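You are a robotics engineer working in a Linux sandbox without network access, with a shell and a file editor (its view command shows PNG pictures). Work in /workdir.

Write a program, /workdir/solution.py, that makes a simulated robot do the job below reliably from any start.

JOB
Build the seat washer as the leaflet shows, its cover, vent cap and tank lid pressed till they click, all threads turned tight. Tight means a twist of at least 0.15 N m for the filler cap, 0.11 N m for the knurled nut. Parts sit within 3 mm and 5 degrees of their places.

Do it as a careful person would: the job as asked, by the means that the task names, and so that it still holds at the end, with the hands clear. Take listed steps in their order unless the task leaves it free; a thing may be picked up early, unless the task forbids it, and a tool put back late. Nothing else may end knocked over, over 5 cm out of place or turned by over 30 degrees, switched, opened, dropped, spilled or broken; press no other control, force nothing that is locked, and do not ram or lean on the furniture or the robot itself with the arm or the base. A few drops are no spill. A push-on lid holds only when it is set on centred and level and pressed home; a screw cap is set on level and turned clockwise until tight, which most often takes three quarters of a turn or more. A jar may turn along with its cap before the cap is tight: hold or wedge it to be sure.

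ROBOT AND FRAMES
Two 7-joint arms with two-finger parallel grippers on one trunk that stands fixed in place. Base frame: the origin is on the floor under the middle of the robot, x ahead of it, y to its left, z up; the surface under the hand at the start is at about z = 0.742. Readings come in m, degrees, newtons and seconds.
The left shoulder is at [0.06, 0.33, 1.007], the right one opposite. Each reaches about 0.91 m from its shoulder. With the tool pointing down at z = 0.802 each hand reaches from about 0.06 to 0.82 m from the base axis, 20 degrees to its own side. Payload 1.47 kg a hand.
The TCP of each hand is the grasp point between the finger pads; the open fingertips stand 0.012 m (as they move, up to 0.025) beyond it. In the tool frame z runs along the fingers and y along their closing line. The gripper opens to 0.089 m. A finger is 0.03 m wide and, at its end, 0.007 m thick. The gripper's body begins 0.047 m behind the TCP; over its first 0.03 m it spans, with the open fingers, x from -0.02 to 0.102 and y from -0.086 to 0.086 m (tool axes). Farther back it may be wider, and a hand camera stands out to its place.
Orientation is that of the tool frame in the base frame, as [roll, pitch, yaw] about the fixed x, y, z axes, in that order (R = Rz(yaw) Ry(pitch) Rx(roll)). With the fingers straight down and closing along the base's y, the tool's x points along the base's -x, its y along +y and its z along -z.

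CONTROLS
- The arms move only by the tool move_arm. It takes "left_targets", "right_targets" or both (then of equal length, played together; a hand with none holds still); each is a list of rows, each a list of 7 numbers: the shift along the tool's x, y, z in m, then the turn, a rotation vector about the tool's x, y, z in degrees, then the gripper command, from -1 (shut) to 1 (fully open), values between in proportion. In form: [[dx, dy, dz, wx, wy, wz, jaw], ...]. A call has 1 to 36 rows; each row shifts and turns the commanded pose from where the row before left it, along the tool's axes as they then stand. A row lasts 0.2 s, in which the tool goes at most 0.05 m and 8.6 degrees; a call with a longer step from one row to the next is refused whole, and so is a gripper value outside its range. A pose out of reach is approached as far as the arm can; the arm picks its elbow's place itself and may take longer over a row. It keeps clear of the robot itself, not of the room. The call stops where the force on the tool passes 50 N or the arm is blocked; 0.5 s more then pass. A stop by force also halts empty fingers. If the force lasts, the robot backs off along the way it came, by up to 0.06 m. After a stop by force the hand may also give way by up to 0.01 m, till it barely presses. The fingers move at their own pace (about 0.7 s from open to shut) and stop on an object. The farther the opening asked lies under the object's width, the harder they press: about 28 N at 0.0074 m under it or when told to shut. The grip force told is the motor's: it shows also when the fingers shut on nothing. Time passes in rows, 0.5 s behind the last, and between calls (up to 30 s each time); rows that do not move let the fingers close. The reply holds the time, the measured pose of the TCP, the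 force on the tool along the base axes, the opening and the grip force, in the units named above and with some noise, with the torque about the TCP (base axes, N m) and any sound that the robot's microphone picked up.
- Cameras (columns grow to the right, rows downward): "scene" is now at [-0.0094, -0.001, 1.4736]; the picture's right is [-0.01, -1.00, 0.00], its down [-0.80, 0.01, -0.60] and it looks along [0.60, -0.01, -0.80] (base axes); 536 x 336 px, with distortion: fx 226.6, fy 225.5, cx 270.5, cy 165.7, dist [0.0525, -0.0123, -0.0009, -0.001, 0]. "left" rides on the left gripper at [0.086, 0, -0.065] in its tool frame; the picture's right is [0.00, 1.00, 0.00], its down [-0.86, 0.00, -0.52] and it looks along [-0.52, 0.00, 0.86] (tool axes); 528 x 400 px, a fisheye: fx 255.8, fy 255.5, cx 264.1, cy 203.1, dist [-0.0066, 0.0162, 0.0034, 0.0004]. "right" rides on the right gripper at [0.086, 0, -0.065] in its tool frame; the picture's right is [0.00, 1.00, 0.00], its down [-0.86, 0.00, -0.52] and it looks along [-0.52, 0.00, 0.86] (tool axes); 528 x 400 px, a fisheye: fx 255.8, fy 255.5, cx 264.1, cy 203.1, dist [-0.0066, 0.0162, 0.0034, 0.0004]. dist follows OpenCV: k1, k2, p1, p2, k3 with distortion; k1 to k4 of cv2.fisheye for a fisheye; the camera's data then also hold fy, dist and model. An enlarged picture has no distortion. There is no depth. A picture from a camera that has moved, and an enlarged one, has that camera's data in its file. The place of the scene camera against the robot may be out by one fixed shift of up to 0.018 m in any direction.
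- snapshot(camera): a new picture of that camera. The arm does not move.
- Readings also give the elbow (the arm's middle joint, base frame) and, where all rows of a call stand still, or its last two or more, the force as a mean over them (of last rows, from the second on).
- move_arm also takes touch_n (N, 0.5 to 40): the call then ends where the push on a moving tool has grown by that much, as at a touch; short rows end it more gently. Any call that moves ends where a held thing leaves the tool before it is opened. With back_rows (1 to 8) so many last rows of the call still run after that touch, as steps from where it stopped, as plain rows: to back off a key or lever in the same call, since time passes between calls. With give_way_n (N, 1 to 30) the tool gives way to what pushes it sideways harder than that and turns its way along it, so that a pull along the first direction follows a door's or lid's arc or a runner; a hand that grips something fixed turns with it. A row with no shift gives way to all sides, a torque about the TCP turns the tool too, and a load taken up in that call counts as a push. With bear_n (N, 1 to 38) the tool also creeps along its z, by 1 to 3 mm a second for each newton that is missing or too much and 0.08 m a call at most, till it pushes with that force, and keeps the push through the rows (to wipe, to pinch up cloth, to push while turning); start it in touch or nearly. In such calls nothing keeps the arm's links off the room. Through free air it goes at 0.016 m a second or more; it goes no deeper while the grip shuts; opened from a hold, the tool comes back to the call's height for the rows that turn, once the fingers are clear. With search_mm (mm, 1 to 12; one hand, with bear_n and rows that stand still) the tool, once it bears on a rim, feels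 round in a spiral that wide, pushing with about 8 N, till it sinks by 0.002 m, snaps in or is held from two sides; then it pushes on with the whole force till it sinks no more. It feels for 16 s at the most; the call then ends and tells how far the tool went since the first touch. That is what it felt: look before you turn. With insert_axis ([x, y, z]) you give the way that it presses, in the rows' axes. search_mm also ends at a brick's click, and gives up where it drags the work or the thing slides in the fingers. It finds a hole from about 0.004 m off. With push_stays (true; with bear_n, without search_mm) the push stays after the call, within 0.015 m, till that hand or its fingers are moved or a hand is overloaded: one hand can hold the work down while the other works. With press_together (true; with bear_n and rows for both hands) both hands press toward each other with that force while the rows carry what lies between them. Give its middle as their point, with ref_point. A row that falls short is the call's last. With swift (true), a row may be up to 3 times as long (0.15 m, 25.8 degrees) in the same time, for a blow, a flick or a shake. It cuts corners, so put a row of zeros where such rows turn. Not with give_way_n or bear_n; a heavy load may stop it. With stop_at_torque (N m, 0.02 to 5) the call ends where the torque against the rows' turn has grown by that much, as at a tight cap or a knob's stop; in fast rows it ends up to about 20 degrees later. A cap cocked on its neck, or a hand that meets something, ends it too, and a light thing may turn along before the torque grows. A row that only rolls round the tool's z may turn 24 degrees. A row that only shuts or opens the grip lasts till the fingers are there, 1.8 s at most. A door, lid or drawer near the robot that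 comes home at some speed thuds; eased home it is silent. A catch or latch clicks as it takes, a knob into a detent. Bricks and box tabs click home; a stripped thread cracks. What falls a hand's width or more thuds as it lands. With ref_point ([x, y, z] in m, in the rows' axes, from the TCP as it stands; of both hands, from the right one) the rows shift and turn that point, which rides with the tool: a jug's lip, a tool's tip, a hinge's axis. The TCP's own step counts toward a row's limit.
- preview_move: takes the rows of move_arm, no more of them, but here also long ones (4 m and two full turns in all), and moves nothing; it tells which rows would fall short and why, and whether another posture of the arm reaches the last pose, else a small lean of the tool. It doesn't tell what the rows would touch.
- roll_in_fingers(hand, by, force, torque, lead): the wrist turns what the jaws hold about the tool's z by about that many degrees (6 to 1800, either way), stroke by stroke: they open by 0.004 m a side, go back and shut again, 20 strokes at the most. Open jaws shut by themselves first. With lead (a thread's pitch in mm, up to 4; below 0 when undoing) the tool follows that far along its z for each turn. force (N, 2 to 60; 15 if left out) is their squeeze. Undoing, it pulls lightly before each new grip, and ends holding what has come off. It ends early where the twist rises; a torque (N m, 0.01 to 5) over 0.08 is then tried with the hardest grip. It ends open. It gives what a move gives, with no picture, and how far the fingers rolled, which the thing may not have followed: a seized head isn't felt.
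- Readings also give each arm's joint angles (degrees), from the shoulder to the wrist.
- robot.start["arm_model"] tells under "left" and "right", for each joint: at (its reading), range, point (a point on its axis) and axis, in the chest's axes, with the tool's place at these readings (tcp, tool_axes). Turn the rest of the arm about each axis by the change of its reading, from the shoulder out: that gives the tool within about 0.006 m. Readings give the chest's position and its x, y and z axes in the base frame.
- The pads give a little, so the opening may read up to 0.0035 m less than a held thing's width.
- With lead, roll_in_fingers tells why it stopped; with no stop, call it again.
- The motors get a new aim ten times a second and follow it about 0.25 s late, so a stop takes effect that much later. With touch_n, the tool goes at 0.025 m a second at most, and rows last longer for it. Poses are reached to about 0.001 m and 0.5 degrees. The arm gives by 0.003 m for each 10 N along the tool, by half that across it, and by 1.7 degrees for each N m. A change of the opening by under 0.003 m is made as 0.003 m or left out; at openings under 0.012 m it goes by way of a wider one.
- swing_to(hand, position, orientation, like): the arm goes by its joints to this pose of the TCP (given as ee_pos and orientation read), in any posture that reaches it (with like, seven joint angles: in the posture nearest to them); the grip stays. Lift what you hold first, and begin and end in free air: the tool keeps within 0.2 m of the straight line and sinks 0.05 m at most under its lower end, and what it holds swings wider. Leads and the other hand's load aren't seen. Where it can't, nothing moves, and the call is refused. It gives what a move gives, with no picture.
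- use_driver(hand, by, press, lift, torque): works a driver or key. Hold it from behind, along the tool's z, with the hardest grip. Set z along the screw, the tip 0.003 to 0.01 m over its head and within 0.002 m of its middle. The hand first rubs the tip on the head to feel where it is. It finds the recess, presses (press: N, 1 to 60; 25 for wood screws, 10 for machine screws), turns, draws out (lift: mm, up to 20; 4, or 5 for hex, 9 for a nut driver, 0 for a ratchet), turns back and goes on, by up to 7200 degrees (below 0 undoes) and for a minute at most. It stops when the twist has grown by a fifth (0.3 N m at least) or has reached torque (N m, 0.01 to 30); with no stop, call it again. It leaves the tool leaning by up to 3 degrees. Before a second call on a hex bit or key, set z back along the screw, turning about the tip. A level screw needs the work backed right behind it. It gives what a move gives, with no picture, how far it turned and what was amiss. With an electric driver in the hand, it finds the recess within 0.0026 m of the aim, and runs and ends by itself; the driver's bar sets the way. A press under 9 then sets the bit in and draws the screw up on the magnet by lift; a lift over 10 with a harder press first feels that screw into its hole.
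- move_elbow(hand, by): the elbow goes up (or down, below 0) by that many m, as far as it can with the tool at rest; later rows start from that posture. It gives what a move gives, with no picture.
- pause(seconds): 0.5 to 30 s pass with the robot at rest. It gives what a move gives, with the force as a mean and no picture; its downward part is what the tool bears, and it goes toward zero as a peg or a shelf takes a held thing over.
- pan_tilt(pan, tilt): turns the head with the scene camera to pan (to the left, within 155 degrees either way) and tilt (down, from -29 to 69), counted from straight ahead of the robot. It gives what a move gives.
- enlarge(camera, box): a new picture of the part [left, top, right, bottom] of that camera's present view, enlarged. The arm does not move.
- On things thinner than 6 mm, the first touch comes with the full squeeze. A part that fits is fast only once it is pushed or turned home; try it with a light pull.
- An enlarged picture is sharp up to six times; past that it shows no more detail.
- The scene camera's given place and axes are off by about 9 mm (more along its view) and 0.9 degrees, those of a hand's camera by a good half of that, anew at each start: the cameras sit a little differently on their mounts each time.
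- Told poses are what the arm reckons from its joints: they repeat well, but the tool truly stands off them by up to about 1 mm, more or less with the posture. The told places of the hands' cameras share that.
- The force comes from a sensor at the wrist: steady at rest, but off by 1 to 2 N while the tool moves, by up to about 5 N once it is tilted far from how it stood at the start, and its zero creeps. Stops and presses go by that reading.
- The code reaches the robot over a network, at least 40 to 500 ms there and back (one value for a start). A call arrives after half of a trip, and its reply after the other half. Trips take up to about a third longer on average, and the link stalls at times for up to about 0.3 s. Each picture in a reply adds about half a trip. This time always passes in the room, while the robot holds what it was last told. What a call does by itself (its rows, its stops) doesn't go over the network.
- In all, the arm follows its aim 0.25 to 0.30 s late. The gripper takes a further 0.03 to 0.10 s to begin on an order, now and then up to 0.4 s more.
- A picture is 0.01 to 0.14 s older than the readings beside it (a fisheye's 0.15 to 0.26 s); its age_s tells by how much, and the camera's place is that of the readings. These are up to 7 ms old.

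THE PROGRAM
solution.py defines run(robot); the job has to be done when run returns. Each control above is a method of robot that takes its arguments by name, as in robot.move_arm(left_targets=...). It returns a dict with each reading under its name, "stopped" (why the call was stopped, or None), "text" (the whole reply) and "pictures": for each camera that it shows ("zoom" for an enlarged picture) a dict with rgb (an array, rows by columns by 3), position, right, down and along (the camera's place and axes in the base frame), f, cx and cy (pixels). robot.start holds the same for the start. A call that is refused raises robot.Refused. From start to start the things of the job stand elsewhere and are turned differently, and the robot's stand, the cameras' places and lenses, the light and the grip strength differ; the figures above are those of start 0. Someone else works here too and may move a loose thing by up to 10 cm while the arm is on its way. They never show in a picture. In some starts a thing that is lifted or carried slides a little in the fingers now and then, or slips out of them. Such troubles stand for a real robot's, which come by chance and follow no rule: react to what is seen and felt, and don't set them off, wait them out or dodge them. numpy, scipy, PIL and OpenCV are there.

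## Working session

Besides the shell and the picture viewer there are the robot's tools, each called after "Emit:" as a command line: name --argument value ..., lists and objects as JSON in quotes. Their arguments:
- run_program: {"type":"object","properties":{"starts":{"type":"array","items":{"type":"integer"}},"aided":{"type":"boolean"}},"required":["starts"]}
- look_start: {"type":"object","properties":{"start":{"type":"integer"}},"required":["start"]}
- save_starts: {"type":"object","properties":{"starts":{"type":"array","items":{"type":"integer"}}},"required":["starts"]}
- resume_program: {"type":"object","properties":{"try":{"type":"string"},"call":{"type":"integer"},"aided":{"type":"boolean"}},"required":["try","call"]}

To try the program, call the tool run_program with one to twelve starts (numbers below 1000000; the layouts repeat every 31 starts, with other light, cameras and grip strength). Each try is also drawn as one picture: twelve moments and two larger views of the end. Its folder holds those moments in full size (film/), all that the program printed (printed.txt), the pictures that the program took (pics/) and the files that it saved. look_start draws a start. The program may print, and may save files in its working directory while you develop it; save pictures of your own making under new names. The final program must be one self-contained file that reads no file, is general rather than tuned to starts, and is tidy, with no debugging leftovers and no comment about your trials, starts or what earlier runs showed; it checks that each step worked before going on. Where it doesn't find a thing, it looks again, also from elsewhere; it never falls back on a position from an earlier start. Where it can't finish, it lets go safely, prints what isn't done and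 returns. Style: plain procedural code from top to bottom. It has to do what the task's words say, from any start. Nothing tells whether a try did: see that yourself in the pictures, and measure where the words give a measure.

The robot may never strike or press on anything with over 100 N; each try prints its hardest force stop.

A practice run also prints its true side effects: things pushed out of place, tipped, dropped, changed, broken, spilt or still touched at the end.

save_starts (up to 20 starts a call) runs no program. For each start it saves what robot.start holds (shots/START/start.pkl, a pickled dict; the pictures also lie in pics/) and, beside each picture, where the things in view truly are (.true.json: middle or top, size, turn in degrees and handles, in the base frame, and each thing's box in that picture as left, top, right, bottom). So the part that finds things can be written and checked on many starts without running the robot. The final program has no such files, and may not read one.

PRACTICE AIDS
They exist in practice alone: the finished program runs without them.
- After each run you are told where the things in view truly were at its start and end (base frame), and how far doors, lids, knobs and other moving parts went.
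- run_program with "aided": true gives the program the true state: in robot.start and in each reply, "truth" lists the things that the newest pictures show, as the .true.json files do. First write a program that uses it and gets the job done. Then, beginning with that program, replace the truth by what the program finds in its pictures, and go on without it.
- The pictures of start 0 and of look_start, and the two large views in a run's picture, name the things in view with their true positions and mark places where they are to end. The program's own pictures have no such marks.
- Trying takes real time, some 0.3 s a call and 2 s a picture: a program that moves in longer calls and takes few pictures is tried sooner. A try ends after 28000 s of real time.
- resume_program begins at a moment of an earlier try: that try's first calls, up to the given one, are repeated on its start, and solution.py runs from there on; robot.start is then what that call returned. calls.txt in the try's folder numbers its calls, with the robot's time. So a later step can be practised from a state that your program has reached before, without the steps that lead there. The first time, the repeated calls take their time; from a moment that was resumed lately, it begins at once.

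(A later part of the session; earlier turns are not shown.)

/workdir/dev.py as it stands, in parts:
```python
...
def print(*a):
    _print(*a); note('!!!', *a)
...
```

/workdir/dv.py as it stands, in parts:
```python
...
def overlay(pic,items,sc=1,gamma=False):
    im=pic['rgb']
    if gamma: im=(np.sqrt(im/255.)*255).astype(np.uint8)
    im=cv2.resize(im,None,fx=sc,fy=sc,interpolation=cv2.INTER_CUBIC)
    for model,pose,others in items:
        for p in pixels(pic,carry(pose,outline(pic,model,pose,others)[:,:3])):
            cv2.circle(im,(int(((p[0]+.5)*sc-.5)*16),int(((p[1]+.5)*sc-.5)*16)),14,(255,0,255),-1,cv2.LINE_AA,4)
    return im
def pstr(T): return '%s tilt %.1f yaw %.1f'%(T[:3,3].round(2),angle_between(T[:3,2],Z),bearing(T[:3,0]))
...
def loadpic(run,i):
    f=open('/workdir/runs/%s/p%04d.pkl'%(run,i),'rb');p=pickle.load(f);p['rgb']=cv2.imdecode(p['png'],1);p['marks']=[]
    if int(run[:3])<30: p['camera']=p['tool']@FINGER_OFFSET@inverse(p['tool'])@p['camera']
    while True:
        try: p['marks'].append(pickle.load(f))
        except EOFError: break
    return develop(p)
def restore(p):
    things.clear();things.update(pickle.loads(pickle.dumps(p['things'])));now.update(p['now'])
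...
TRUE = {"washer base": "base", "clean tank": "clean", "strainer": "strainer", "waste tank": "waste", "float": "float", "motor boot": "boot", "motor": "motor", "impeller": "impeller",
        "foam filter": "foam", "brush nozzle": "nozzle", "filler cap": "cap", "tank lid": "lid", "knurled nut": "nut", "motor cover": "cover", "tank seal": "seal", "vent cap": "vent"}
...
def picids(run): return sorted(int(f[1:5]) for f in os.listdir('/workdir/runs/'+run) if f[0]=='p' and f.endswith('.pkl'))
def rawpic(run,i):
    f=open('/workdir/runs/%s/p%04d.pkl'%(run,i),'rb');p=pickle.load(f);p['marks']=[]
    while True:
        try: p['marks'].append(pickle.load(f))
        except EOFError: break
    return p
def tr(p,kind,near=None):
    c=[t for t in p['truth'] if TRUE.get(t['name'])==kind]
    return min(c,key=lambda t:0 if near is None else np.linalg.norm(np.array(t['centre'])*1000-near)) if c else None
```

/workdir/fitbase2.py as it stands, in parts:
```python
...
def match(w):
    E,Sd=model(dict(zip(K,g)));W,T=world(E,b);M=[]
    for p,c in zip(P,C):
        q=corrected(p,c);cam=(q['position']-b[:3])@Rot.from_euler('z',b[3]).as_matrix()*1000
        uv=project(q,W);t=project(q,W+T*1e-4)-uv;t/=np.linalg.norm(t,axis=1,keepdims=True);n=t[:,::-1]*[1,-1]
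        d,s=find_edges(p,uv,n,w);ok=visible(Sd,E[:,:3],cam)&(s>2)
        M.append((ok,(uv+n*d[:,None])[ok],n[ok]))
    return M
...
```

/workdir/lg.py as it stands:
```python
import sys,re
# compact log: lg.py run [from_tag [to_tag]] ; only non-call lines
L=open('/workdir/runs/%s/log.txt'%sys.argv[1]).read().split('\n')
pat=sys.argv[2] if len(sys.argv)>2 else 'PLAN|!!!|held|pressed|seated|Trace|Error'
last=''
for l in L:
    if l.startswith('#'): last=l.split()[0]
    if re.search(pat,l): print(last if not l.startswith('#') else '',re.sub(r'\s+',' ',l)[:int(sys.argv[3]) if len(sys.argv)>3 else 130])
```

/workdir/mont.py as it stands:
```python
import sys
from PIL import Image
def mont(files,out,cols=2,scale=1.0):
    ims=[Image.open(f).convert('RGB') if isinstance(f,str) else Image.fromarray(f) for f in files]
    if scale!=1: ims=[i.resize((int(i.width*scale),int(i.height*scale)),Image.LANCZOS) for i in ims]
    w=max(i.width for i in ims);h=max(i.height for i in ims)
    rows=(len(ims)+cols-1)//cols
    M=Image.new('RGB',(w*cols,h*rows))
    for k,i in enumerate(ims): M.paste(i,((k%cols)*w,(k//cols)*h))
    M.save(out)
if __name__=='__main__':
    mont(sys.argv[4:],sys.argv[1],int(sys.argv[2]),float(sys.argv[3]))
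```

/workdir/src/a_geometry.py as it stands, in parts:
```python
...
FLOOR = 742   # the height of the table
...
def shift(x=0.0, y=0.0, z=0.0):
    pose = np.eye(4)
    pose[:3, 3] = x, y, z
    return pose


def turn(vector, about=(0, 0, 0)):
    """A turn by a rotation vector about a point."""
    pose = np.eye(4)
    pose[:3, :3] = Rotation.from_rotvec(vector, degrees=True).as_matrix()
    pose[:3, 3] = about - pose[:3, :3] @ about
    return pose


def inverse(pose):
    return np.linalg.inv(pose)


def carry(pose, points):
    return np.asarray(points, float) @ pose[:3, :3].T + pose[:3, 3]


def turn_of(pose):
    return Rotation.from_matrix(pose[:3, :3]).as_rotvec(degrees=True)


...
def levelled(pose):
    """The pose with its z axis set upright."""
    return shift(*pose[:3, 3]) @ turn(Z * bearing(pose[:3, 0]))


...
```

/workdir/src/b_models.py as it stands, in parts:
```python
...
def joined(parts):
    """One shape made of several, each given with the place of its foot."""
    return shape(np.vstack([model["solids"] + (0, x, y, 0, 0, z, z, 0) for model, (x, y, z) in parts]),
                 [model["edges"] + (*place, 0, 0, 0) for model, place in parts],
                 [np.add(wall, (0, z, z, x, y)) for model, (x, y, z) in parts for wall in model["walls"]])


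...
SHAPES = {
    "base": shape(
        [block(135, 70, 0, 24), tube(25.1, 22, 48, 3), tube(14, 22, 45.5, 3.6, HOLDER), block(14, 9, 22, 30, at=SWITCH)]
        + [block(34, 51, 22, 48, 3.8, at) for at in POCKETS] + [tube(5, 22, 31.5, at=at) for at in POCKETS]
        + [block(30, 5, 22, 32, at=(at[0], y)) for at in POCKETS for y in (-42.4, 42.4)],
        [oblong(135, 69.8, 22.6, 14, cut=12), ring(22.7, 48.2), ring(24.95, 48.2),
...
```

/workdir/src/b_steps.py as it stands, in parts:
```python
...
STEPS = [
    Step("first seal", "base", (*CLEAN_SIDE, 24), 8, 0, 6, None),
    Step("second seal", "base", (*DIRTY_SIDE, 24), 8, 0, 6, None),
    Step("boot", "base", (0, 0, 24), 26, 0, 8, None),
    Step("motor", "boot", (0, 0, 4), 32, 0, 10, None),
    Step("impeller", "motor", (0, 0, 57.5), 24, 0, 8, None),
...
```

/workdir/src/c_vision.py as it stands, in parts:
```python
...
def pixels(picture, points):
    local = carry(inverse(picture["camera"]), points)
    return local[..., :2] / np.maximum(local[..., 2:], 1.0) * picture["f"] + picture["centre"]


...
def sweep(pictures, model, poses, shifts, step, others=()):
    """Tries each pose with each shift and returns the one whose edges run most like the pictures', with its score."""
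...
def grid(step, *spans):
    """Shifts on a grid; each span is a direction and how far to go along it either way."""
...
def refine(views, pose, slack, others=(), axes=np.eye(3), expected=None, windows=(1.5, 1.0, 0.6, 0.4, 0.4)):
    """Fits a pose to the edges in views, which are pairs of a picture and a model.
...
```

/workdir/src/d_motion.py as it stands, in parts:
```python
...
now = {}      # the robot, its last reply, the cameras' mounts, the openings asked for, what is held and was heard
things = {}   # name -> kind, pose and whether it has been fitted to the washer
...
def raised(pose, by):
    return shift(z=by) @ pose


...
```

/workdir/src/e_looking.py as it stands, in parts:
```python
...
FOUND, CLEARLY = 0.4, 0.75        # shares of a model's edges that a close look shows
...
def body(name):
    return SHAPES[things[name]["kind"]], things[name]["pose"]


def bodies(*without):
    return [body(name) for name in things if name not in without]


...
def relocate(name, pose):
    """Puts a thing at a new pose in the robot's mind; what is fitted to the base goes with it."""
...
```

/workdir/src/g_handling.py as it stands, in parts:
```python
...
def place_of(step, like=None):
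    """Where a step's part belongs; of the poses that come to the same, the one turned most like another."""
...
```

View /workdir/v.png

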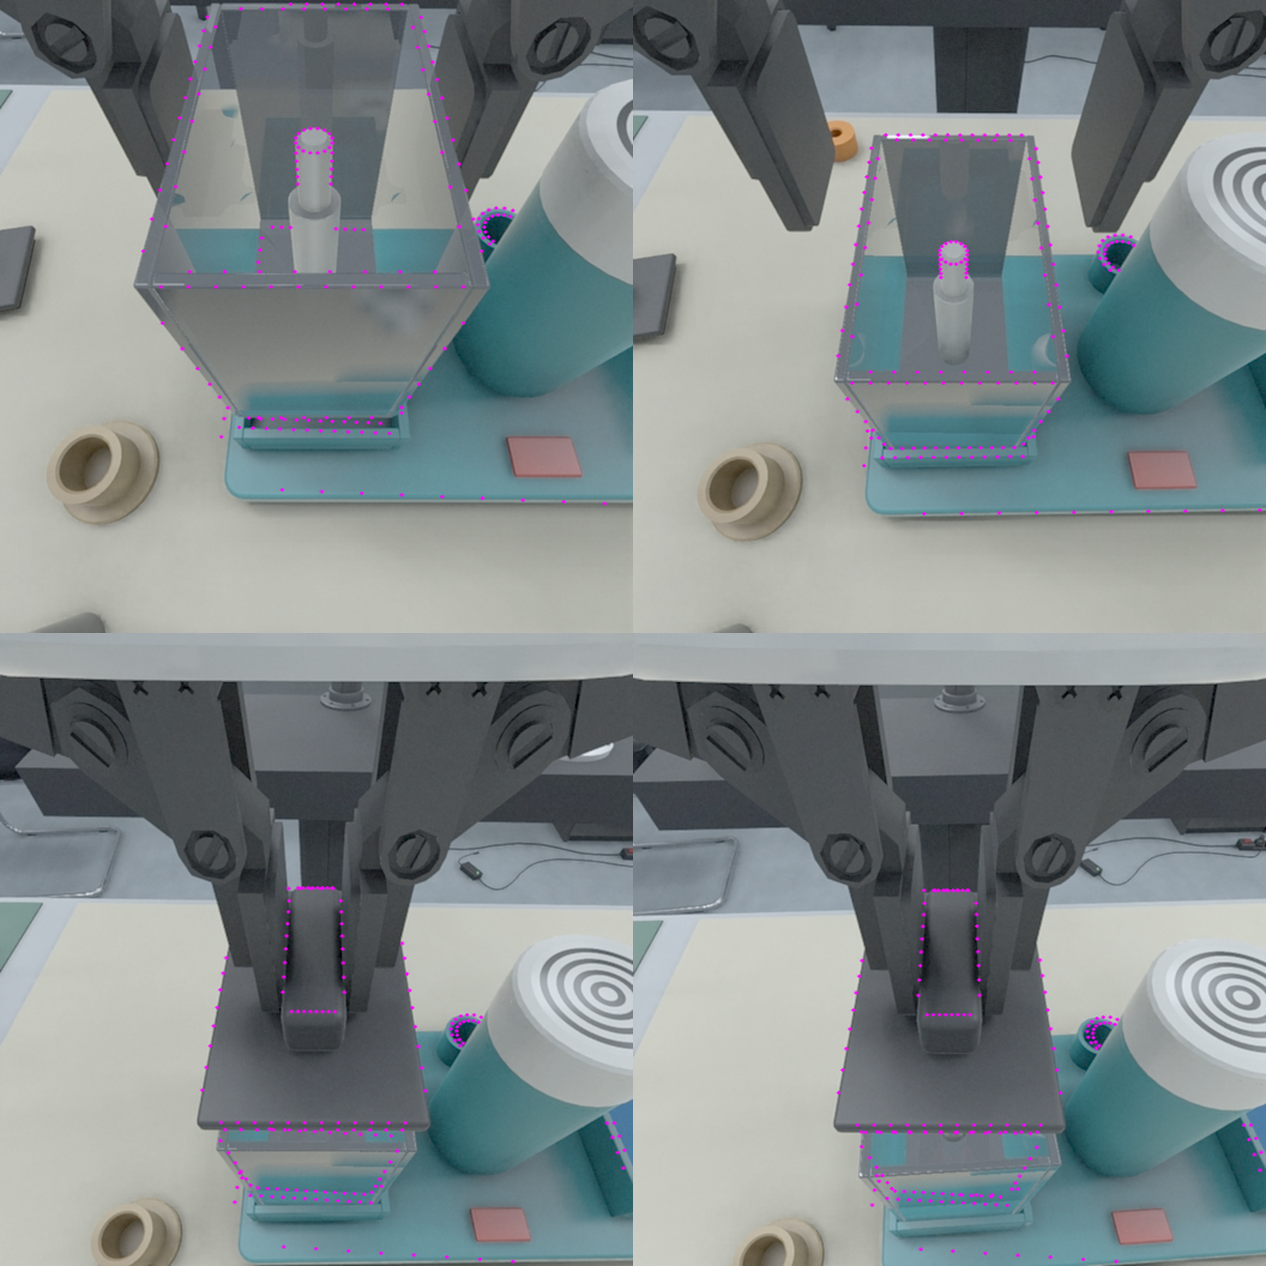

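```bash
cd /workdir; grep -E '^mount' runs/034_start*/log.txt; python3 lg.py 034_start9 'washer' 130 | awk 'NR%2==0' | head -40; cat > t16.py <<'E'
exec(open('/workdir/dv.py').read())
run='034_start9';ims=[]
for i,st in ((463,12),(500,14)):
    p=loadpic(run,i);restore(p);step=STEPS[st];t=tr(p,'base');print(t)
    if now['held']: things[step.name]['pose']=p['tool']@now['in hand']
    base=levelled(things['base']['pose']);relocate('base',raised(base,FLOOR-base[2,3]))
    built=[d for d in STEPS[:st] if things[d.name]['fitted']]
    for d in built: things[d.name]['pose']=place_of(d,things[d.name]['pose'])
    names,base=['base']+[d.name for d in built],things['base']['pose']
    washer=joined([(body(n)[0],(inverse(base)@things[n]['pose'])[:3,3]) for n in names])
    others=bodies(*names)
    print(pstr(base));pose,share,count=refine([(p,washer)],base,(3,3,1,.15,.15,1),others);print(pstr(pose),share,count)
    ims+=[overlay(p,[(washer,T,others)],1,True)[::-1,::-1] for T in (base,pose)]
mont(ims,'v.png',2,1.3)
E
python3 t16.py
```

```text
runs/034_start1/log.txt:mount left d[ 5.23  3.03 -6.  ] r[ 0.32 -0.17  0.18]
runs/034_start1/log.txt:mount right d[-0.7   2.1  -0.48] r[ 0.19 -0.19  0.14]
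runs/034_start2/log.txt:mount left d[-1.97 -2.19 -9.13] r[-0.37 -0.38  0.38]
runs/034_start2/log.txt:mount right d[-10.57   2.16   2.87] r[0.29 0.01 0.07]
runs/034_start4/log.txt:mount left d[ 0.46  1.85 -7.48] r[0.05 0.04 0.72]
runs/034_start4/log.txt:mount right d[-2.56 -0.22  5.7 ] r[-0.39 -0.26 -0.43]
runs/034_start5/log.txt:mount left d[-2.74 -2.01  2.34] r[-0.36  0.34 -0.49]
runs/034_start5/log.txt:mount right d[-2.   -1.58 -5.02] r[-0.06  0.74  0.52]
runs/034_start6/log.txt:mount left d[0.62 3.67 0.73] r[ 0.2   0.02 -0.08]
runs/034_start6/log.txt:mount right d[-2.66  0.03  4.77] r[-0.19 -0.43  0.01]
runs/034_start7/log.txt:mount left d[-3.51 -0.1  -0.73] r[-0.28 -0.29 -0.01]
runs/034_start7/log.txt:mount right d[ 4.6   5.01 -2.65] r[ 0.29 -0.44  0.06]
runs/034_start8/log.txt:mount left d[ 5.56  0.18 -1.14] r[ 0.19 -0.41 -0.36]
runs/034_start8/log.txt:mount right d[ 6.95  1.15 -0.88] r[-0.02 -0.76  0.24]
runs/034_start9/log.txt:mount left d[ 1.12 -2.29 -9.38] r[-0.52 -0.   -0.06]
runs/034_start9/log.txt:mount right d[-7.01 -1.23  3.33] r[ 0.08  0.07 -0.16]
#72  washer 1.0 140 d[-0.13 0.01 -0.06] r[0.08 0.3 0. ] [681.67 56.66 741.94] tilt 0.3 yaw -88.7
#91  washer 1.0 124 d[ 0.14 -0.08 0.9 ] r[ 0.08 -0.03 -0.01] [682.43 57.64 742.9 ] tilt 0.1 yaw -88.4
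#110  washer 0.85 423 d[ 0.31 -0.2 0.77] r[ 0.03 -0.01 -0.07] [682.09 56.42 742.77] tilt 0.0 yaw -88.6
#128  washer 0.84 573 d[0.29 0.05 0.21] r[-0.03 0.13 -0.01] [681.9 56.34 742.21] tilt 0.1 yaw -88.6
#146  washer 0.84 477 d[0.09 0.04 0.19] r[0.04 0.05 0.06] [681.62 56.43 742.19] tilt 0.1 yaw -88.7
#164  washer 0.79 642 d[-0.34 0.14 0.16] r[ 0.06 0.09 -0.06] [681.66 57.01 742.16] tilt 0.1 yaw -88.6
#227  washer 0.73 615 d[-0.74 -0.48 0.66] r[-0.15 0.08 -0.04] [682.6 55.3 742.66] tilt 0.2 yaw -88.6
#258  washer 0.59 102 d[0.24 2.77 1.08] r[ 0.02 -0.1 0.56] [682.5 58.39 743.08] tilt 0.1 yaw -88.1
#270  washer 0.86 458 d[-0.32 -2.11 0.34] r[-0.05 0.1 -0.28] [681.68 56.35 742.34] tilt 0.1 yaw -88.6
#304  washer 0.81 570 d[-0.16 0.25 0.21] r[ 0.01 0.27 -0.01] [681.54 56.46 742.21] tilt 0.3 yaw -88.6
#322  washer 0.83 563 d[ 0.13 -0.43 0.22] r[-0.05 0.21 -0.05] [681.68 56.19 742.22] tilt 0.2 yaw -88.7
#331  washer 0.82 549 d[0.31 0.25 0.5 ] r[-0.06 0.11 -0.02] [681.63 56.37 742.5 ] tilt 0.1 yaw -88.7
#350  washer 0.83 263 d[1.18 0.9 0.65] r[0.09 0.08 0.08] [682.43 57.11 742.65] tilt 0.1 yaw -88.6
#368  washer 0.8 661 d[-0.3 -0.27 0.61] r[ 0.05 0.2 -0.29] [681.59 56.82 742.61] tilt 0.2 yaw -88.9
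#386  washer 0.82 603 d[ 0.42 -0.32 0.85] r[-0.1 0.17 0.1 ] [681.91 56.14 742.85] tilt 0.2 yaw -88.8
#395  washer 0.85 290 d[ 0.95 -1.15 0.71] r[-0.13 0.16 -0.04] [682.38 55.11 742.71] tilt 0.2 yaw -88.7
#463  washer 0.72 164 d[1.24 1.05 2.11] r[-0.18 -0.03 -1.84] [683.85 56.05 744.11] tilt 0.2 yaw -90.6
#482  washer 0.91 137 d[-0.58 0.86 0.98] r[ 0.14 -0.13 0.03] [683.28 57.43 742.98] tilt 0.2 yaw -88.9
#500  washer 0.71 370 d[-0.01 -0.63 2.05] r[-0.05 -0.19 -3.54] [683.62 56.81 744.05] tilt 0.2 yaw -92.4
#513  washer 0.69 334 d[-0.17 0.2 2.09] r[-0.06 -0.18 -1.85] [683.66 56.7 744.09] tilt 0.2 yaw -97.1
#528  washer 0.63 444 d[-0.07 1.26 1.99] r[ 0.14 -0.17 1.01] [683.47 57.86 743.99] tilt 0.2 yaw -95.5
#536  washer 0.66 452 d[-0.42 0.17 2.03] r[ 0.03 -0.21 3.14] [683.44 57.17 744.03] tilt 0.2 yaw -92.0
#552  washer 0.82 428 d[-0.15 0.21 1.94] r[-0.13 -0.27 2.46] [683.79 56.89 743.94] tilt 0.3 yaw -88.6
{'name': 'washer base', 'centre': [0.683, 0.057, 0.766], 'size': [0.27, 0.14, 0.048], 'yaw': -89.0, 'tilt': 0, 'foot_top_z': [0.742, 0.79]}
[682.62  55.01 742.  ] tilt 0.0 yaw -88.8
[683.33  54.66 743.03] tilt 0.2 yaw -88.6 0.49390243902439024 164
{'name': 'washer base', 'centre': [0.683, 0.057, 0.766], 'size': [0.27, 0.14, 0.048], 'yaw': -89.0, 'tilt': 0, 'foot_top_z': [0.742, 0.79]}
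[683.62  57.43 742.  ] tilt 0.0 yaw -88.8
[683.18  57.3  742.3 ] tilt 0.1 yaw -89.1 0.5216216216216216 370
```

View /workdir/v.png

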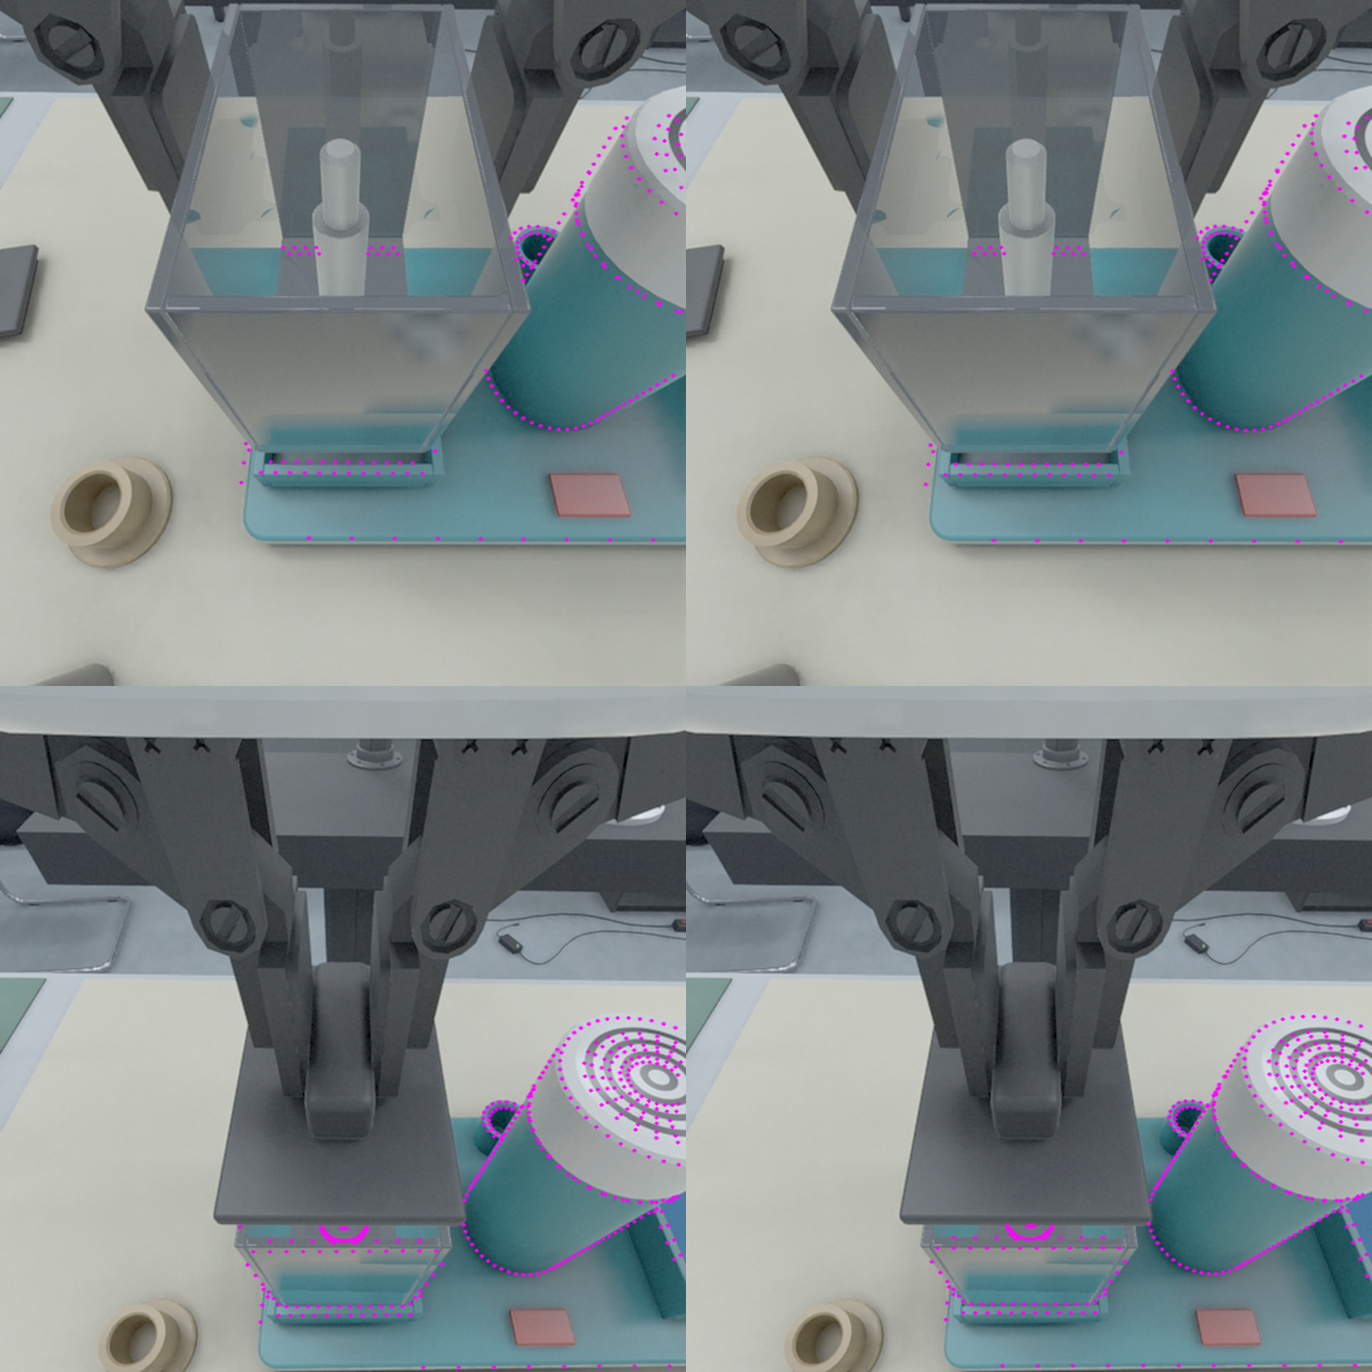

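```bash
cd /workdir; cat > t17.py <<'E'
# benchmark of sight_washer over saved pictures
exec(open('/workdir/dv.py').read())
import re
def cases(runs):
    out=[]
    for run in runs:
        step=None;last=None
        for l in open('runs/%s/log.txt'%run):
            m=re.match(r'=== checkpoint (.*) call',l)
            if m: step=[s for s in STEPS if s.name==m.group(1)][0]
            m=re.match(r'#(\d+) picture',l)
            if m: last=int(m.group(1))
            if l.startswith('   washer') and not(run=='034_start9' and last>500): out.append((run,last,step))
    return out
def setup(run,i,step):
    p=loadpic(run,i);restore(p)
    if now['held']: things[step.name]['pose']=p['tool']@now['in hand']
    return p
def err(p,step):
    t=tr(p,'base')
    if not t: return None
    B=things['base']['pose'];T=shift(t['centre'][0]*1000,t['centre'][1]*1000,742)@turn(Z*t['yaw'])
    if T[:3,0]@B[:3,0]<0: T=T@turn(Z*180)
    off=np.zeros(3);s=step
    while True:
        off+=s.place
        if s.parent=='base': break
        s=[q for q in STEPS if q.name==s.parent][0]
    off[2]+=step.entry
    return np.r_[carry(B,off)-carry(T,off),turn_of(B@inverse(T))[2]]
if __name__=='__main__':
    runs=sorted(r for r in os.listdir('runs') if r.startswith(sys.argv[1]))
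    C=cases(runs);R={};variants={'cur':sight_washer}
    exec(open('var.py').read())
    for run,i,step in C:
        for v,f in variants.items():
            if len(sys.argv)>2 and v not in sys.argv[2].split(','): continue
            p=setup(run,i,step);e0=err(p,step);LASTSHARE=0
            ok=f(p,step);e=err(p,step)
            if e is not None: R.setdefault(v,[]).append((run,i,step.name,ok,e,bool(now['held']),LASTSHARE,e0))
    pickle.dump(R,open('bench_%s.pkl'%(sys.argv[2] if len(sys.argv)>2 else 'all'),'wb'))
    for v,L in R.items():
        E=np.array([x[4] for x in L]);bias={}
        for x in L: bias.setdefault(x[0],[]).append(x[4])
        D=np.array([x[4]-np.median(bias[x[0]],0) for x in L])
        print(v,len(L),'fails',sum(not x[3] for x in L),'rms',np.sqrt((E**2).mean(0)),'about run median',np.sqrt((D**2).mean(0)),'shares',np.percentile([x[6] for x in L],[0,2,10,50]))
        for x,d in zip(L,D):
            if np.hypot(*d[:2])>2 or abs(d[3])>1 or not x[3]: print('    ',x[0],x[1],x[2],x[3],d,'held' if x[5] else '','%.2f'%x[6])
E
cat > var.py <<'E'
def make(thin,reach,slack,zr):
    def f(picture,step):
        global LASTSHARE
        base = levelled(things["base"]["pose"])
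        relocate("base", raised(base, FLOOR - base[2, 3]))
        built = [done for done in STEPS[:STEPS.index(step)] if things[done.name]["fitted"]]
        for done in built:
            things[done.name]["pose"] = place_of(done, things[done.name]["pose"])
        names, base = ["base"] + [done.name for done in built], things["base"]["pose"]
        def thinned(name):
            m=body(name)[0]
            return m if name in ('base',step.parent) else dict(m,edges=m['edges'][::max(1,int(len(m['edges'])/thin))])
        washer = joined([(thinned(name), (inverse(base) @ things[name]["pose"])[:3, 3]) for name in names])
        views, others = [(picture, washer)], bodies(*names)
        start=base
        if reach: start=sweep([picture], washer, [base], grid(0.7, (X, reach), (Y, reach),(Z,zr)), 0.7, others)[1]
        pose, share, count = refine(views, start, slack, others,expected=base)
        LASTSHARE=share
        if count < 30 or share < FOUND: return False
        relocate("base", pose);return True
    return f
variants.update(a=make(999,0,(3,3,1,.15,.15,1),0),b=make(50,0,(2,2,1,.15,.15,.4),0),c=make(50,2.8,(2,2,1,.15,.15,.4),1.4),d=make(999,2.8,(2,2,1,.15,.15,.4),1.4),e=make(25,2.8,(2,2,1,.15,.15,.4),1.4))
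E
time (python3 t17.py 034 cur,a,b > o1.txt & python3 t17.py 034 c,d,e > o2.txt; wait); cat o1.txt o2.txt
```

```text
cur 296 fails 0 rms [0.86 0.73 0.93 0.4 ] about run median [0.7  0.5  0.8  0.32] shares [0. 0. 0. 0.]
     034_start2 342 clean True [ 1.61  1.3   2.08 -0.86] held 0.00
     034_start2 349 clean True [ 1.48  1.53  2.14 -0.8 ]  0.00
     034_start7 229 cover True [ 1.44  0.29  1.62 -1.1 ] held 0.00
     034_start7 235 cover True [ 1.11  1.77  0.69 -0.38]  0.00
     034_start7 320 clean True [1.74 1.38 2.2  0.1 ] held 0.00
     034_start7 427 cap True [ 2.03  1.48 -0.22  0.03]  0.00
     034_start8 499 lid True [-1.84 -0.25  2.28 -1.94] held 0.00
     034_start9 463 waste True [-0.7  -0.26  1.85 -1.96] held 0.00
     034_start9 500 lid True [-4.24  0.53  1.57 -3.72] held 0.00
a 296 fails 4 rms [0.82 0.76 0.82 0.32] about run median [0.67 0.54 0.74 0.2 ] shares [0.26 0.46 0.61 0.78]
     034_start1 56 first seal True [-2.9   0.67  0.69 -0.09] held 0.55
     034_start1 483 waste False [ 1.26  1.29  0.62 -0.13] held 0.26
     034_start2 342 clean True [ 1.6   1.35  2.12 -0.86] held 0.71
     034_start2 361 strainer False [ 1.32  1.75 -0.04 -0.8 ] held 0.33
     034_start2 520 nozzle False [ 1.94 -1.02 -0.04 -0.09] held 0.29
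     034_start7 235 cover True [ 1.13  1.77  0.72 -0.38]  0.61
     034_start7 320 clean True [1.76 1.38 2.22 0.1 ] held 0.82
     034_start7 338 strainer True [ 1.86  0.77  2.15 -0.27] held 0.77
     034_start7 427 cap True [ 2.05  1.48 -0.2   0.03]  0.75
     034_start8 396 cap True [ 0.8   2.36  0.25 -0.19]  0.50
     034_start8 505 lid True [-1.36 -0.67 -0.45 -1.12]  0.52
     034_start9 258 cover False [ 0.24 -0.83 -0.47  0.01] held 0.31
     034_start9 463 waste True [ 1.85 -1.63  0.83  0.  ] held 0.49
b 296 fails 2 rms [0.83 0.74 0.75 0.32] about run median [0.69 0.52 0.63 0.19] shares [0.34 0.52 0.67 0.81]
     034_start1 56 first seal True [-2.95  0.62  0.75 -0.06] held 0.56
     034_start1 483 waste False [ 1.21  1.25  0.67 -0.11] held 0.37
     034_start2 342 clean True [ 1.34  0.64  1.46 -1.06] held 0.63
     034_start2 349 clean True [ 1.49  1.07  0.86 -1.01]  0.70
     034_start2 520 nozzle True [ 2.48 -0.23  0.34 -0.06] held 0.43
     034_start7 338 strainer True [ 1.97  0.86  2.29 -0.16] held 0.76
     034_start7 344 strainer True [ 2.08  0.89  2.03 -0.08]  0.76
     034_start7 427 cap True [1.95 1.36 0.09 0.01]  0.83
     034_start8 396 cap True [ 0.8   2.36  0.38 -0.22]  0.54
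     034_start8 505 lid True [-1.27 -0.58 -0.25 -1.19]  0.62
     034_start9 258 cover False [ 0.25 -0.87 -0.33  0.03] held 0.34
     034_start9 463 waste True [ 1.84 -1.77  0.87  0.02] held 0.59
c 296 fails 0 rms [0.8  0.72 0.85 0.32] about run median [0.66 0.48 0.73 0.21] shares [0.58 0.64 0.71 0.81]
     034_start7 338 strainer True [ 1.95  0.9   2.27 -0.15] held 0.76
     034_start7 344 strainer True [ 2.12  0.95  1.93 -0.06]  0.75
     034_start7 427 cap True [1.95 1.4  0.07 0.01]  0.84
     034_start8 505 lid True [-2.25 -0.17  2.32 -1.95]  0.69
     034_start9 470 waste True [-0.87  0.13  2.15 -1.89]  0.61
d 296 fails 0 rms [0.8  0.72 0.95 0.33] about run median [0.66 0.48 0.84 0.23] shares [0.58 0.62 0.7  0.79]
     034_start2 349 clean True [ 1.48  1.53  2.06 -0.83]  0.83
     034_start7 320 clean True [1.74 1.38 2.14 0.1 ] held 0.83
     034_start7 427 cap True [ 1.72  1.35  2.02 -0.06]  0.78
     034_start8 505 lid True [-2.13 -0.31  2.31 -2.03]  0.77
     034_start9 470 waste True [-0.87  0.05  2.09 -1.95]  0.67
e 296 fails 0 rms [0.81 0.72 0.78 0.33] about run median [0.67 0.5  0.64 0.21] shares [0.47 0.66 0.72 0.83]
     034_start2 349 clean True [ 1.49  1.09  1.44 -1.04]  0.79
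     034_start7 338 strainer True [ 1.97  0.96  1.89 -0.09] held 0.73
     034_start7 344 strainer True [ 2.16  1.18  1.27 -0.03]  0.74
     034_start7 427 cap True [1.96 1.29 0.37 0.01]  0.85
     034_start8 505 lid True [-2.21 -0.25  2.35 -1.9 ]  0.66
     034_start9 470 waste True [-0.98  0.26  1.66 -1.86]  0.54
real	5m40.789s
user	9m59.863s
sys	0m8.350s
```

```bash
cd /workdir; python3 - <<'E'
exec(open('/workdir/dv.py').read())
for s in (1,2,4,5,7,8,9):
    run='034_start%d'%s;T={}
    for i in picids(run)[-25:]:
        for t in rawpic(run,i)['truth']:
            if t['name'] in TRUE: T[TRUE[t['name']]]=t
    b=T['base']['centre']
    print(s,b,T['base']['yaw'],*[(k,T[k]['foot_top_z'],T[k]['tilt'],np.round((np.array(T[k]['centre'])-b)[:2]*1000).tolist()) for k in ('cover','vent','clean','cap') if k in T])
E
cat >> var.py <<'E'
def make2(big,small,reach,slack,zr):
    def f(picture,step):
        global LASTSHARE
        base = levelled(things["base"]["pose"])
        relocate("base", raised(base, FLOOR - base[2, 3]))
        built = [done for done in STEPS[:STEPS.index(step)] if things[done.name]["fitted"]]
        for done in built:
            things[done.name]["pose"] = place_of(done, things[done.name]["pose"])
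        names, base = ["base"] + [done.name for done in built], things["base"]["pose"]
        par={d.name:d.parent for d in built}
        def thinned(name):
            m=body(name)[0];thin=big if par.get(name)=='base' or name==step.parent else small
            return m if name=='base' else dict(m,edges=m['edges'][::max(1,int(len(m['edges'])/thin))],walls=m['walls'] if thin>5 else [])
        washer = joined([(thinned(name), (inverse(base) @ things[name]["pose"])[:3, 3]) for name in names])
        views, others = [(picture, washer)], bodies(*names)
        start=sweep([picture], washer, [base], grid(0.7, (X, reach), (Y, reach),(Z,zr)), 0.7, others)[1]
        pose, share, count = refine(views, start, slack, others,expected=base)
        LASTSHARE=share
        if count < 30 or share < FOUND: return False
        relocate("base", pose);return True
    return f
variants.update(f=make2(999,1,2.8,(2,2,1,.15,.15,.4),0.7),g=make2(50,12,2.8,(2,2,.7,.15,.15,.4),0))
E
time (python3 t17.py 034 f > o1.txt & python3 t17.py 034 g > o2.txt; wait); cat o1.txt o2.txt
```

```text
1 [0.703, -0.045, 0.766] -93.0 ('cover', [0.766, 0.87], 0, [0.0, 0.0]) ('clean', [0.775, 0.889], 0, [4.0, 94.0]) ('cap', [0.877, 0.901], 0, [4.0, 94.0])
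2 [0.646, -0.09, 0.766] -90.0 ('cover', [0.766, 0.87], 0, [0.0, 0.0]) ('clean', [0.775, 0.889], 0, [-1.0, 94.0]) ('cap', [0.877, 0.901], 0, [-1.0, 94.0])
4 [0.645, -0.04, 0.766] -90.0 ('cover', [0.766, 0.87], 0, [0.0, 0.0]) ('clean', [0.775, 0.889], 0, [1.0, 94.0]) ('cap', [0.877, 0.901], 0, [1.0, 94.0])
5 [0.688, -0.182, 0.766] -4.0 ('cover', [0.766, 0.87], 0, [0.0, 0.0]) ('clean', [0.775, 0.889], 0, [-94.0, 5.0]) ('cap', [0.877, 0.901], 0, [-94.0, 5.0])
7 [0.713, -0.087, 0.766] -92.0 ('cover', [0.766, 0.87], 0, [0.0, 0.0]) ('clean', [0.775, 0.889], 0, [4.0, 94.0]) ('cap', [0.877, 0.901], 0, [4.0, 94.0])
8 [0.612, -0.136, 0.766] -88.0 ('cover', [0.766, 0.87], 0, [0.0, 0.0]) ('clean', [0.775, 0.889], 0, [-3.0, 93.0]) ('cap', [0.877, 0.901], 0, [-3.0, 93.0])
9 [0.683, 0.057, 0.766] -89.0 ('cover', [0.766, 0.87], 0, [0.0, 0.0]) ('clean', [0.775, 0.889], 0, [-2.0, 94.0]) ('cap', [0.877, 0.901], 0, [-2.0, 94.0])
f 296 fails 0 rms [0.82 0.74 0.68 0.31] about run median [0.67 0.5  0.49 0.18] shares [0.53 0.62 0.7  0.79]
     034_start7 338 strainer True [ 1.96  1.07  1.3  -0.07] held 0.75
     034_start7 344 strainer True [ 2.18  1.2   1.3  -0.01]  0.77
     034_start7 356 cap True [ 2.03  0.59  0.65 -0.25] held 0.75
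     034_start7 427 cap True [1.9  1.28 0.57 0.  ]  0.85
     034_start9 350 clean True [-3.15  0.6  -0.6   0.  ] held 0.54
     034_start9 470 waste True [-0.99  0.18  1.4  -1.94]  0.53
g 296 fails 0 rms [0.82 0.72 0.62 0.33] about run median [0.67 0.49 0.43 0.21] shares [0.55 0.61 0.7  0.82]
     034_start2 349 clean True [ 1.48  0.96  0.63 -1.01]  0.76
     034_start7 235 cover True [ 2.37 -1.11  0.76 -1.26]  0.62
     034_start7 338 strainer True [ 2.08  0.94  0.29 -0.12] held 0.72
     034_start7 344 strainer True [2.07 1.16 0.77 0.02]  0.76
     034_start7 367 cap True [1.85 1.31 0.16 0.06]  0.81
     034_start7 427 cap True [ 2.06  1.37  0.32 -0.02]  0.89
     034_start8 505 lid True [-2.46 -0.3   1.18 -1.86]  0.60
     034_start9 470 waste True [-0.99  0.32  1.26 -1.88]  0.55
real	1m21.853s
user	2m28.025s
sys	0m3.388s
```

```bash
cd /workdir; python3 - <<'E'
import re,glob,numpy as np,collections
np.set_printoptions(precision=2,suppress=True,linewidth=170)
D=collections.defaultdict(list);P=collections.defaultdict(list)
for f in sorted(glob.glob('runs/034_*/log.txt')):
    last={}
    for l in open(f):
        m=re.match(r'\s+seated (\S+( seal)?) (\S+) d\[(.*?)\] r\[(.*?)\]',l)
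        if m: last[m.group(1)]=(float(m.group(3)),*map(float,m.group(4).split()),*map(float,m.group(5).split()))
        m=re.match(r"\s+pressed (\S+( seal)?) \['d\[(.*?)\]",l)
        if m: P[m.group(1)].append(float(m.group(3).split()[2]))
    for k,v in last.items(): D[k].append(v)
for k,v in D.items():
    v=np.array(v);print('%-12s'%k,'share',v[:,0],'dz',v[:,3].round(1),'xy',np.hypot(v[:,1],v[:,2]).round(1),'tilt',np.hypot(v[:,4],v[:,5]).round(1))
for k,v in P.items(): print('%-12s'%k,np.array(v).round(1))
E
```

```text
first seal   share [0.82 0.91 0.77 0.78 0.83 0.75 0.9  0.84] dz [0.8 0.7 0.8 1.2 1.  0.8 0.7 0.8] xy [0.3 0.5 0.  0.6 0.1 0.3 0.5 0.1] tilt [0.7 1.2 0.8 1.9 1.3 1.1 0.8 0.3]
second seal  share [0.79 0.68 0.69 0.87 0.81 0.76 0.83 0.8 ] dz [0.5 0.6 1.  0.9 1.  0.7 0.5 0.8] xy [0.5 0.  0.2 0.6 0.2 0.4 0.4 0.3] tilt [1.  0.9 1.3 0.2 2.2 1.1 0.8 0.9]
boot         share [0.97 0.82 0.94 0.94 0.94 0.96 0.96] dz [ 0.3 -0.   0.   0.1  0.2  0.1 -0.2] xy [0.1 0.6 0.2 0.4 0.6 0.4 0.6] tilt [0.1 0.4 0.6 0.2 0.1 0.2 0.4]
motor        share [0.91 0.83 0.91 0.93 0.88 0.93 0.96] dz [0.6 1.2 0.  0.1 0.5 0.2 0.1] xy [0.3 0.2 2.1 0.4 0.5 0.2 0.5] tilt [0.6 0.1 0.1 0.3 0.4 0.6 0.5]
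impeller     share [0.91 0.85 0.83 0.91 0.86 0.83 0.89] dz [1.  1.6 0.7 0.5 0.8 0.5 0.2] xy [0.8 1.8 0.7 0.9 1.8 2.  0.3] tilt [1.4 0.4 1.2 1.5 0.9 1.4 0.1]
nut          share [0.91 0.93 0.86 0.97 0.84 0.92 0.85] dz [1.  1.1 1.3 1.  1.7 0.8 0.9] xy [1.7 0.9 0.5 0.6 0.8 1.7 1.9] tilt [0.4 1.5 0.9 0.8 0.3 0.8 0.8]
cover        share [0.74 0.67 0.68 0.73 0.77 0.75 0.73] dz [0.3 0.7 0.4 0.7 0.3 0.3 0.2] xy [0.5 0.6 0.5 0.5 0.7 0.7 0.4] tilt [0.2 0.6 0.1 0.3 0.3 0.2 0. ]
foam         share [0.85 0.73 0.81 0.87 0.76 0.78 0.82] dz [0.8 1.7 1.3 1.4 1.7 1.5 1.1] xy [1.5 1.6 0.9 1.3 0.6 1.  0.3] tilt [0.3 0.3 0.2 0.4 0.2 0.3 0.1]
vent         share [0.95 0.9  0.96 0.92 0.95 0.93 0.97] dz [1.6 2.4 1.8 1.6 2.  3.1 1.2] xy [1.7 0.6 0.6 0.3 1.2 1.3 0.2] tilt [0.4 0.9 0.7 0.7 0.5 0.7 0.7]
clean        share [0.89 0.89 0.85 0.94 0.88 0.82 0.87] dz [-1.2 -1.8 -0.6 -0.9 -1.  -1.9 -0.6] xy [0.4 2.9 0.2 0.8 0.7 1.2 1.1] tilt [0.5 0.6 0.3 0.5 0.4 0.6 0.5]
strainer     share [0.93 0.92 0.92 0.96 0.93 0.94 0.97] dz [ 0.1 -0.1  0.   0.1 -0.   0.4 -0.1] xy [1.  0.8 0.6 0.3 0.7 0.2 0.5] tilt [1.1 0.5 0.9 0.9 0.2 0.9 0.6]
cap          share [0.89 0.83 0.79 0.89 0.79 0.81 0.86] dz [-0.2 -0.3 -0.  -0.3  1.7  0.1 -0.1] xy [1.  0.5 0.5 0.  0.8 1.3 0.5] tilt [0.6 0.8 1.3 1.  1.5 0.4 1.2]
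waste        share [0.88 0.86 0.85 0.92 0.91 0.85 0.87] dz [-0.2 -1.6 -1.1 -0.1 -1.2 -0.8 -1.2] xy [0.6 1.6 0.8 0.6 0.5 1.1 1.2] tilt [0.2 0.2 0.2 0.3 0.1 0.6 0.2]
float        share [0.92 0.81 0.81 0.82 0.92 0.83 0.77] dz [2.  2.2 1.6 1.8 1.7 1.9 1.6] xy [1.2 1.5 1.2 1.  1.5 1.2 1.1] tilt [0.3 0.5 0.3 1.1 0.4 0.5 0.3]
lid          share [0.82 0.74 0.87 0.76 0.93 0.73] dz [-0.9 -1.6 -0.7 -0.8 -0.2  2.3] xy [1.5 3.9 1.7 0.5 1.7 1.1] tilt [1.5 2.3 1.2 0.8 0.4 5.7]
nozzle       share [0.95 0.91 0.9  0.  ] dz [-2.1 -1.6 -1.3  0. ] xy [3.2 1.  2.5 0. ] tilt [2.3 1.2 1.9 0. ]
first seal   [-1.  -0.5 -2.6 -0.4 -1.3 -0.9  0.  -0.8]
second seal  [-1.6 -1.1 -1.  -1.9 -1.  -1.4 -1.4 -1. ]
boot         [-2.  10.4  3.5  1.9  9.8  2.4 -0.2 -0.1 -0.8 -1.6 -2.4]
motor        [-0.9 -0.2 -1.2 -0.9 -0.4 -1.4 -0.9]
impeller     [-0.6 -0.2 -1.  -0.8 -0.6 -1.  -1. ]
nut          [12.2  6.6  6.1  6.5  6.5  6.4  6.4  5.7]
cover        [1.9 0.8 0.6 1.4 0.8 1.5 0.7]
foam         [-1.2  0.  -2.1 -1.1 -1.3 -0.6 -1. ]
vent         [1.8 2.1 1.6 1.9 1.9 2.4 1.9]
clean        [-1.1 11.5 -0.9 -0.3 -1.1 -1.4 -1.4 -0.8]
strainer     [-0.6 -0.2  0.  -0.5 -1.   0.6 -0.5]
cap          [8.  8.7 8.3 8.5 7.6 8.1 8.7]
waste        [-0.2  0.9 12.3 -0.1  1.1 -1.2  1.4 12.1 -1.1]
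float        [1.  1.1 0.8 1.  0.7 0.6 0.6]
lid          [-0.7 -1.  -0.5  0.3 -1.5  5.3  5.2  5. ]
nozzle       [-1.4 -1.4 -1.5 -2.7]
```

```bash
cd /workdir; python3 - <<'E'
import re,glob,numpy as np,collections
np.set_printoptions(precision=2,suppress=True,linewidth=170)
D=collections.defaultdict(list)
for f in sorted(glob.glob('runs/034_*/log.txt')):
    for l in open(f):
        m=re.match(r'\s+(sight|askew) (\S+( seal)?) (\S+) (d\[.*?\] r\[.*?\] )?\[(.*?)\] tilt (\S+)',l)
        if m and float(m.group(4))>0:
            z=float(m.group(6).split()[2])
            if z<750: D[m.group(2)].append((m.group(1),float(m.group(4)),z-742,float(m.group(7))))
for k,v in D.items():
    s=np.array([x[1:] for x in v if x[0]=='sight']);print('%-12s'%k,'share',s[:9,0],'z',s[:9,1].round(1),'askew',[(x[1],round(x[2],1),x[3]) for x in v if x[0]=='askew'][:4])
E
cat > t18.py <<'E'
exec(open('/workdir/dv.py').read())
import re
ims=[]
for run,name in (('034_start1','vent'),('034_start2','vent'),('034_start1','lid'),('034_start5','lid'),('034_start1','nozzle'),('034_start2','nozzle')):
    for i in picids(run):
        p=rawpic(run,i)
        if any(n==name for n,_ in p['marks']) and not p['now']['held'] and not p['things'][name]['fitted'] and p['things'][name]['pose'][2,3]<750:
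            p=loadpic(run,i);restore(p);T=[T for n,T in p['marks'] if n==name][0]
            im=overlay(p,[(SHAPES[name],T,bodies(name))],2,True);c=(pixels(p,carry(T,Z*SHAPES[name]['height']/2))*2).astype(int)
            im=np.pad(im,((300,300),(300,300),(0,0)));ims.append(im[c[1]+40:c[1]+560,c[0]+40:c[0]+560][::-1,::-1]);break
mont(ims,'v.png',3,1)
E
python3 t18.py
```

```text
first seal   share [0.98 0.97 1.   0.94 0.98 0.99 0.98 0.97 0.99] z [-0.1  0.6  0.4  2.2  1.9  0.4  0.1 -0.   0.6] askew []
second seal  share [0.96 1.   0.97 0.98 0.99 0.98 0.97 1.   0.98] z [ 0.6 -0.1  0.5  2.   0.4 -0.2  0.1  0.5  1.1] askew []
boot         share [0.91 0.99 0.99 0.97 0.99 0.99 0.97 0.99] z [ 0.4  0.5  2.   0.5 -0.1  0.   0.4  0.6] askew []
motor        share [0.79 0.82 0.76 0.88 0.8  0.8  0.87] z [-1.3 -0.7 -0.2 -0.9 -1.2 -0.8 -0.3] askew []
impeller     share [0.79 0.83 0.82 0.87 0.82 0.82 0.85] z [-0.3 -0.   0.8  0.  -0.2  0.1 -0. ] askew []
nut          share [0.8  0.87 0.83 0.86 0.86 0.79 0.77 0.82] z [0.6 0.4 1.2 1.4 0.6 0.5 0.9 1.2] askew []
foam         share [0.96 0.97 0.94 0.95 0.94 0.9  0.95 0.91 0.9 ] z [0.6 0.9 1.6 0.9 0.6 0.7 0.8 1.1 1.3] askew []
vent         share [1.   0.9  0.96 0.94 0.98 0.95 0.97] z [1.5 1.8 2.4 1.6 1.6 1.8 1.9] askew []
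clean        share [0.91 0.89 0.69 0.9  0.92 0.86 0.88] z [ 0.1 -0.2  1.1 -0.5  0.4 -0.8 -0.4] askew [(0.89, 1.2, 2.4)]
strainer     share [0.89 0.9  0.88 0.91 0.88 0.88 0.92] z [0.6 0.3 2.  0.2 0.8 0.2 0.7] askew []
cap          share [0.87 0.87 0.87 0.8  0.83 0.81 0.86] z [-0.1  0.6  1.4  0.1  0.  -0.1  0.4] askew []
waste        share [0.88 0.82 0.93 0.89 0.85 0.85 0.82 0.95] z [-0.7 -0.8  0.   0.7 -0.2 -0.8  0.1  1. ] askew []
float        share [0.97 0.98 0.99 0.98 0.96 0.98 0.98] z [0.2 0.5 1.2 0.5 0.1 0.5 1.2] askew []
lid          share [0.85 0.82 0.79 0.65 0.72 0.74 0.77 0.69 0.76] z [-0.5  0.4  0.4 -0.4  2.8  2.7  2.4  2.6  2.2] askew [(0.78, 2.4, 0.6)]
nozzle       share [0.76 0.81 0.82 0.76 0.78 0.74 0.76 0.84 0.86] z [-0.9 -1.2 -0.9 -0.8 -0.7 -1.  -0.9 -0.2  0.1] askew []
```

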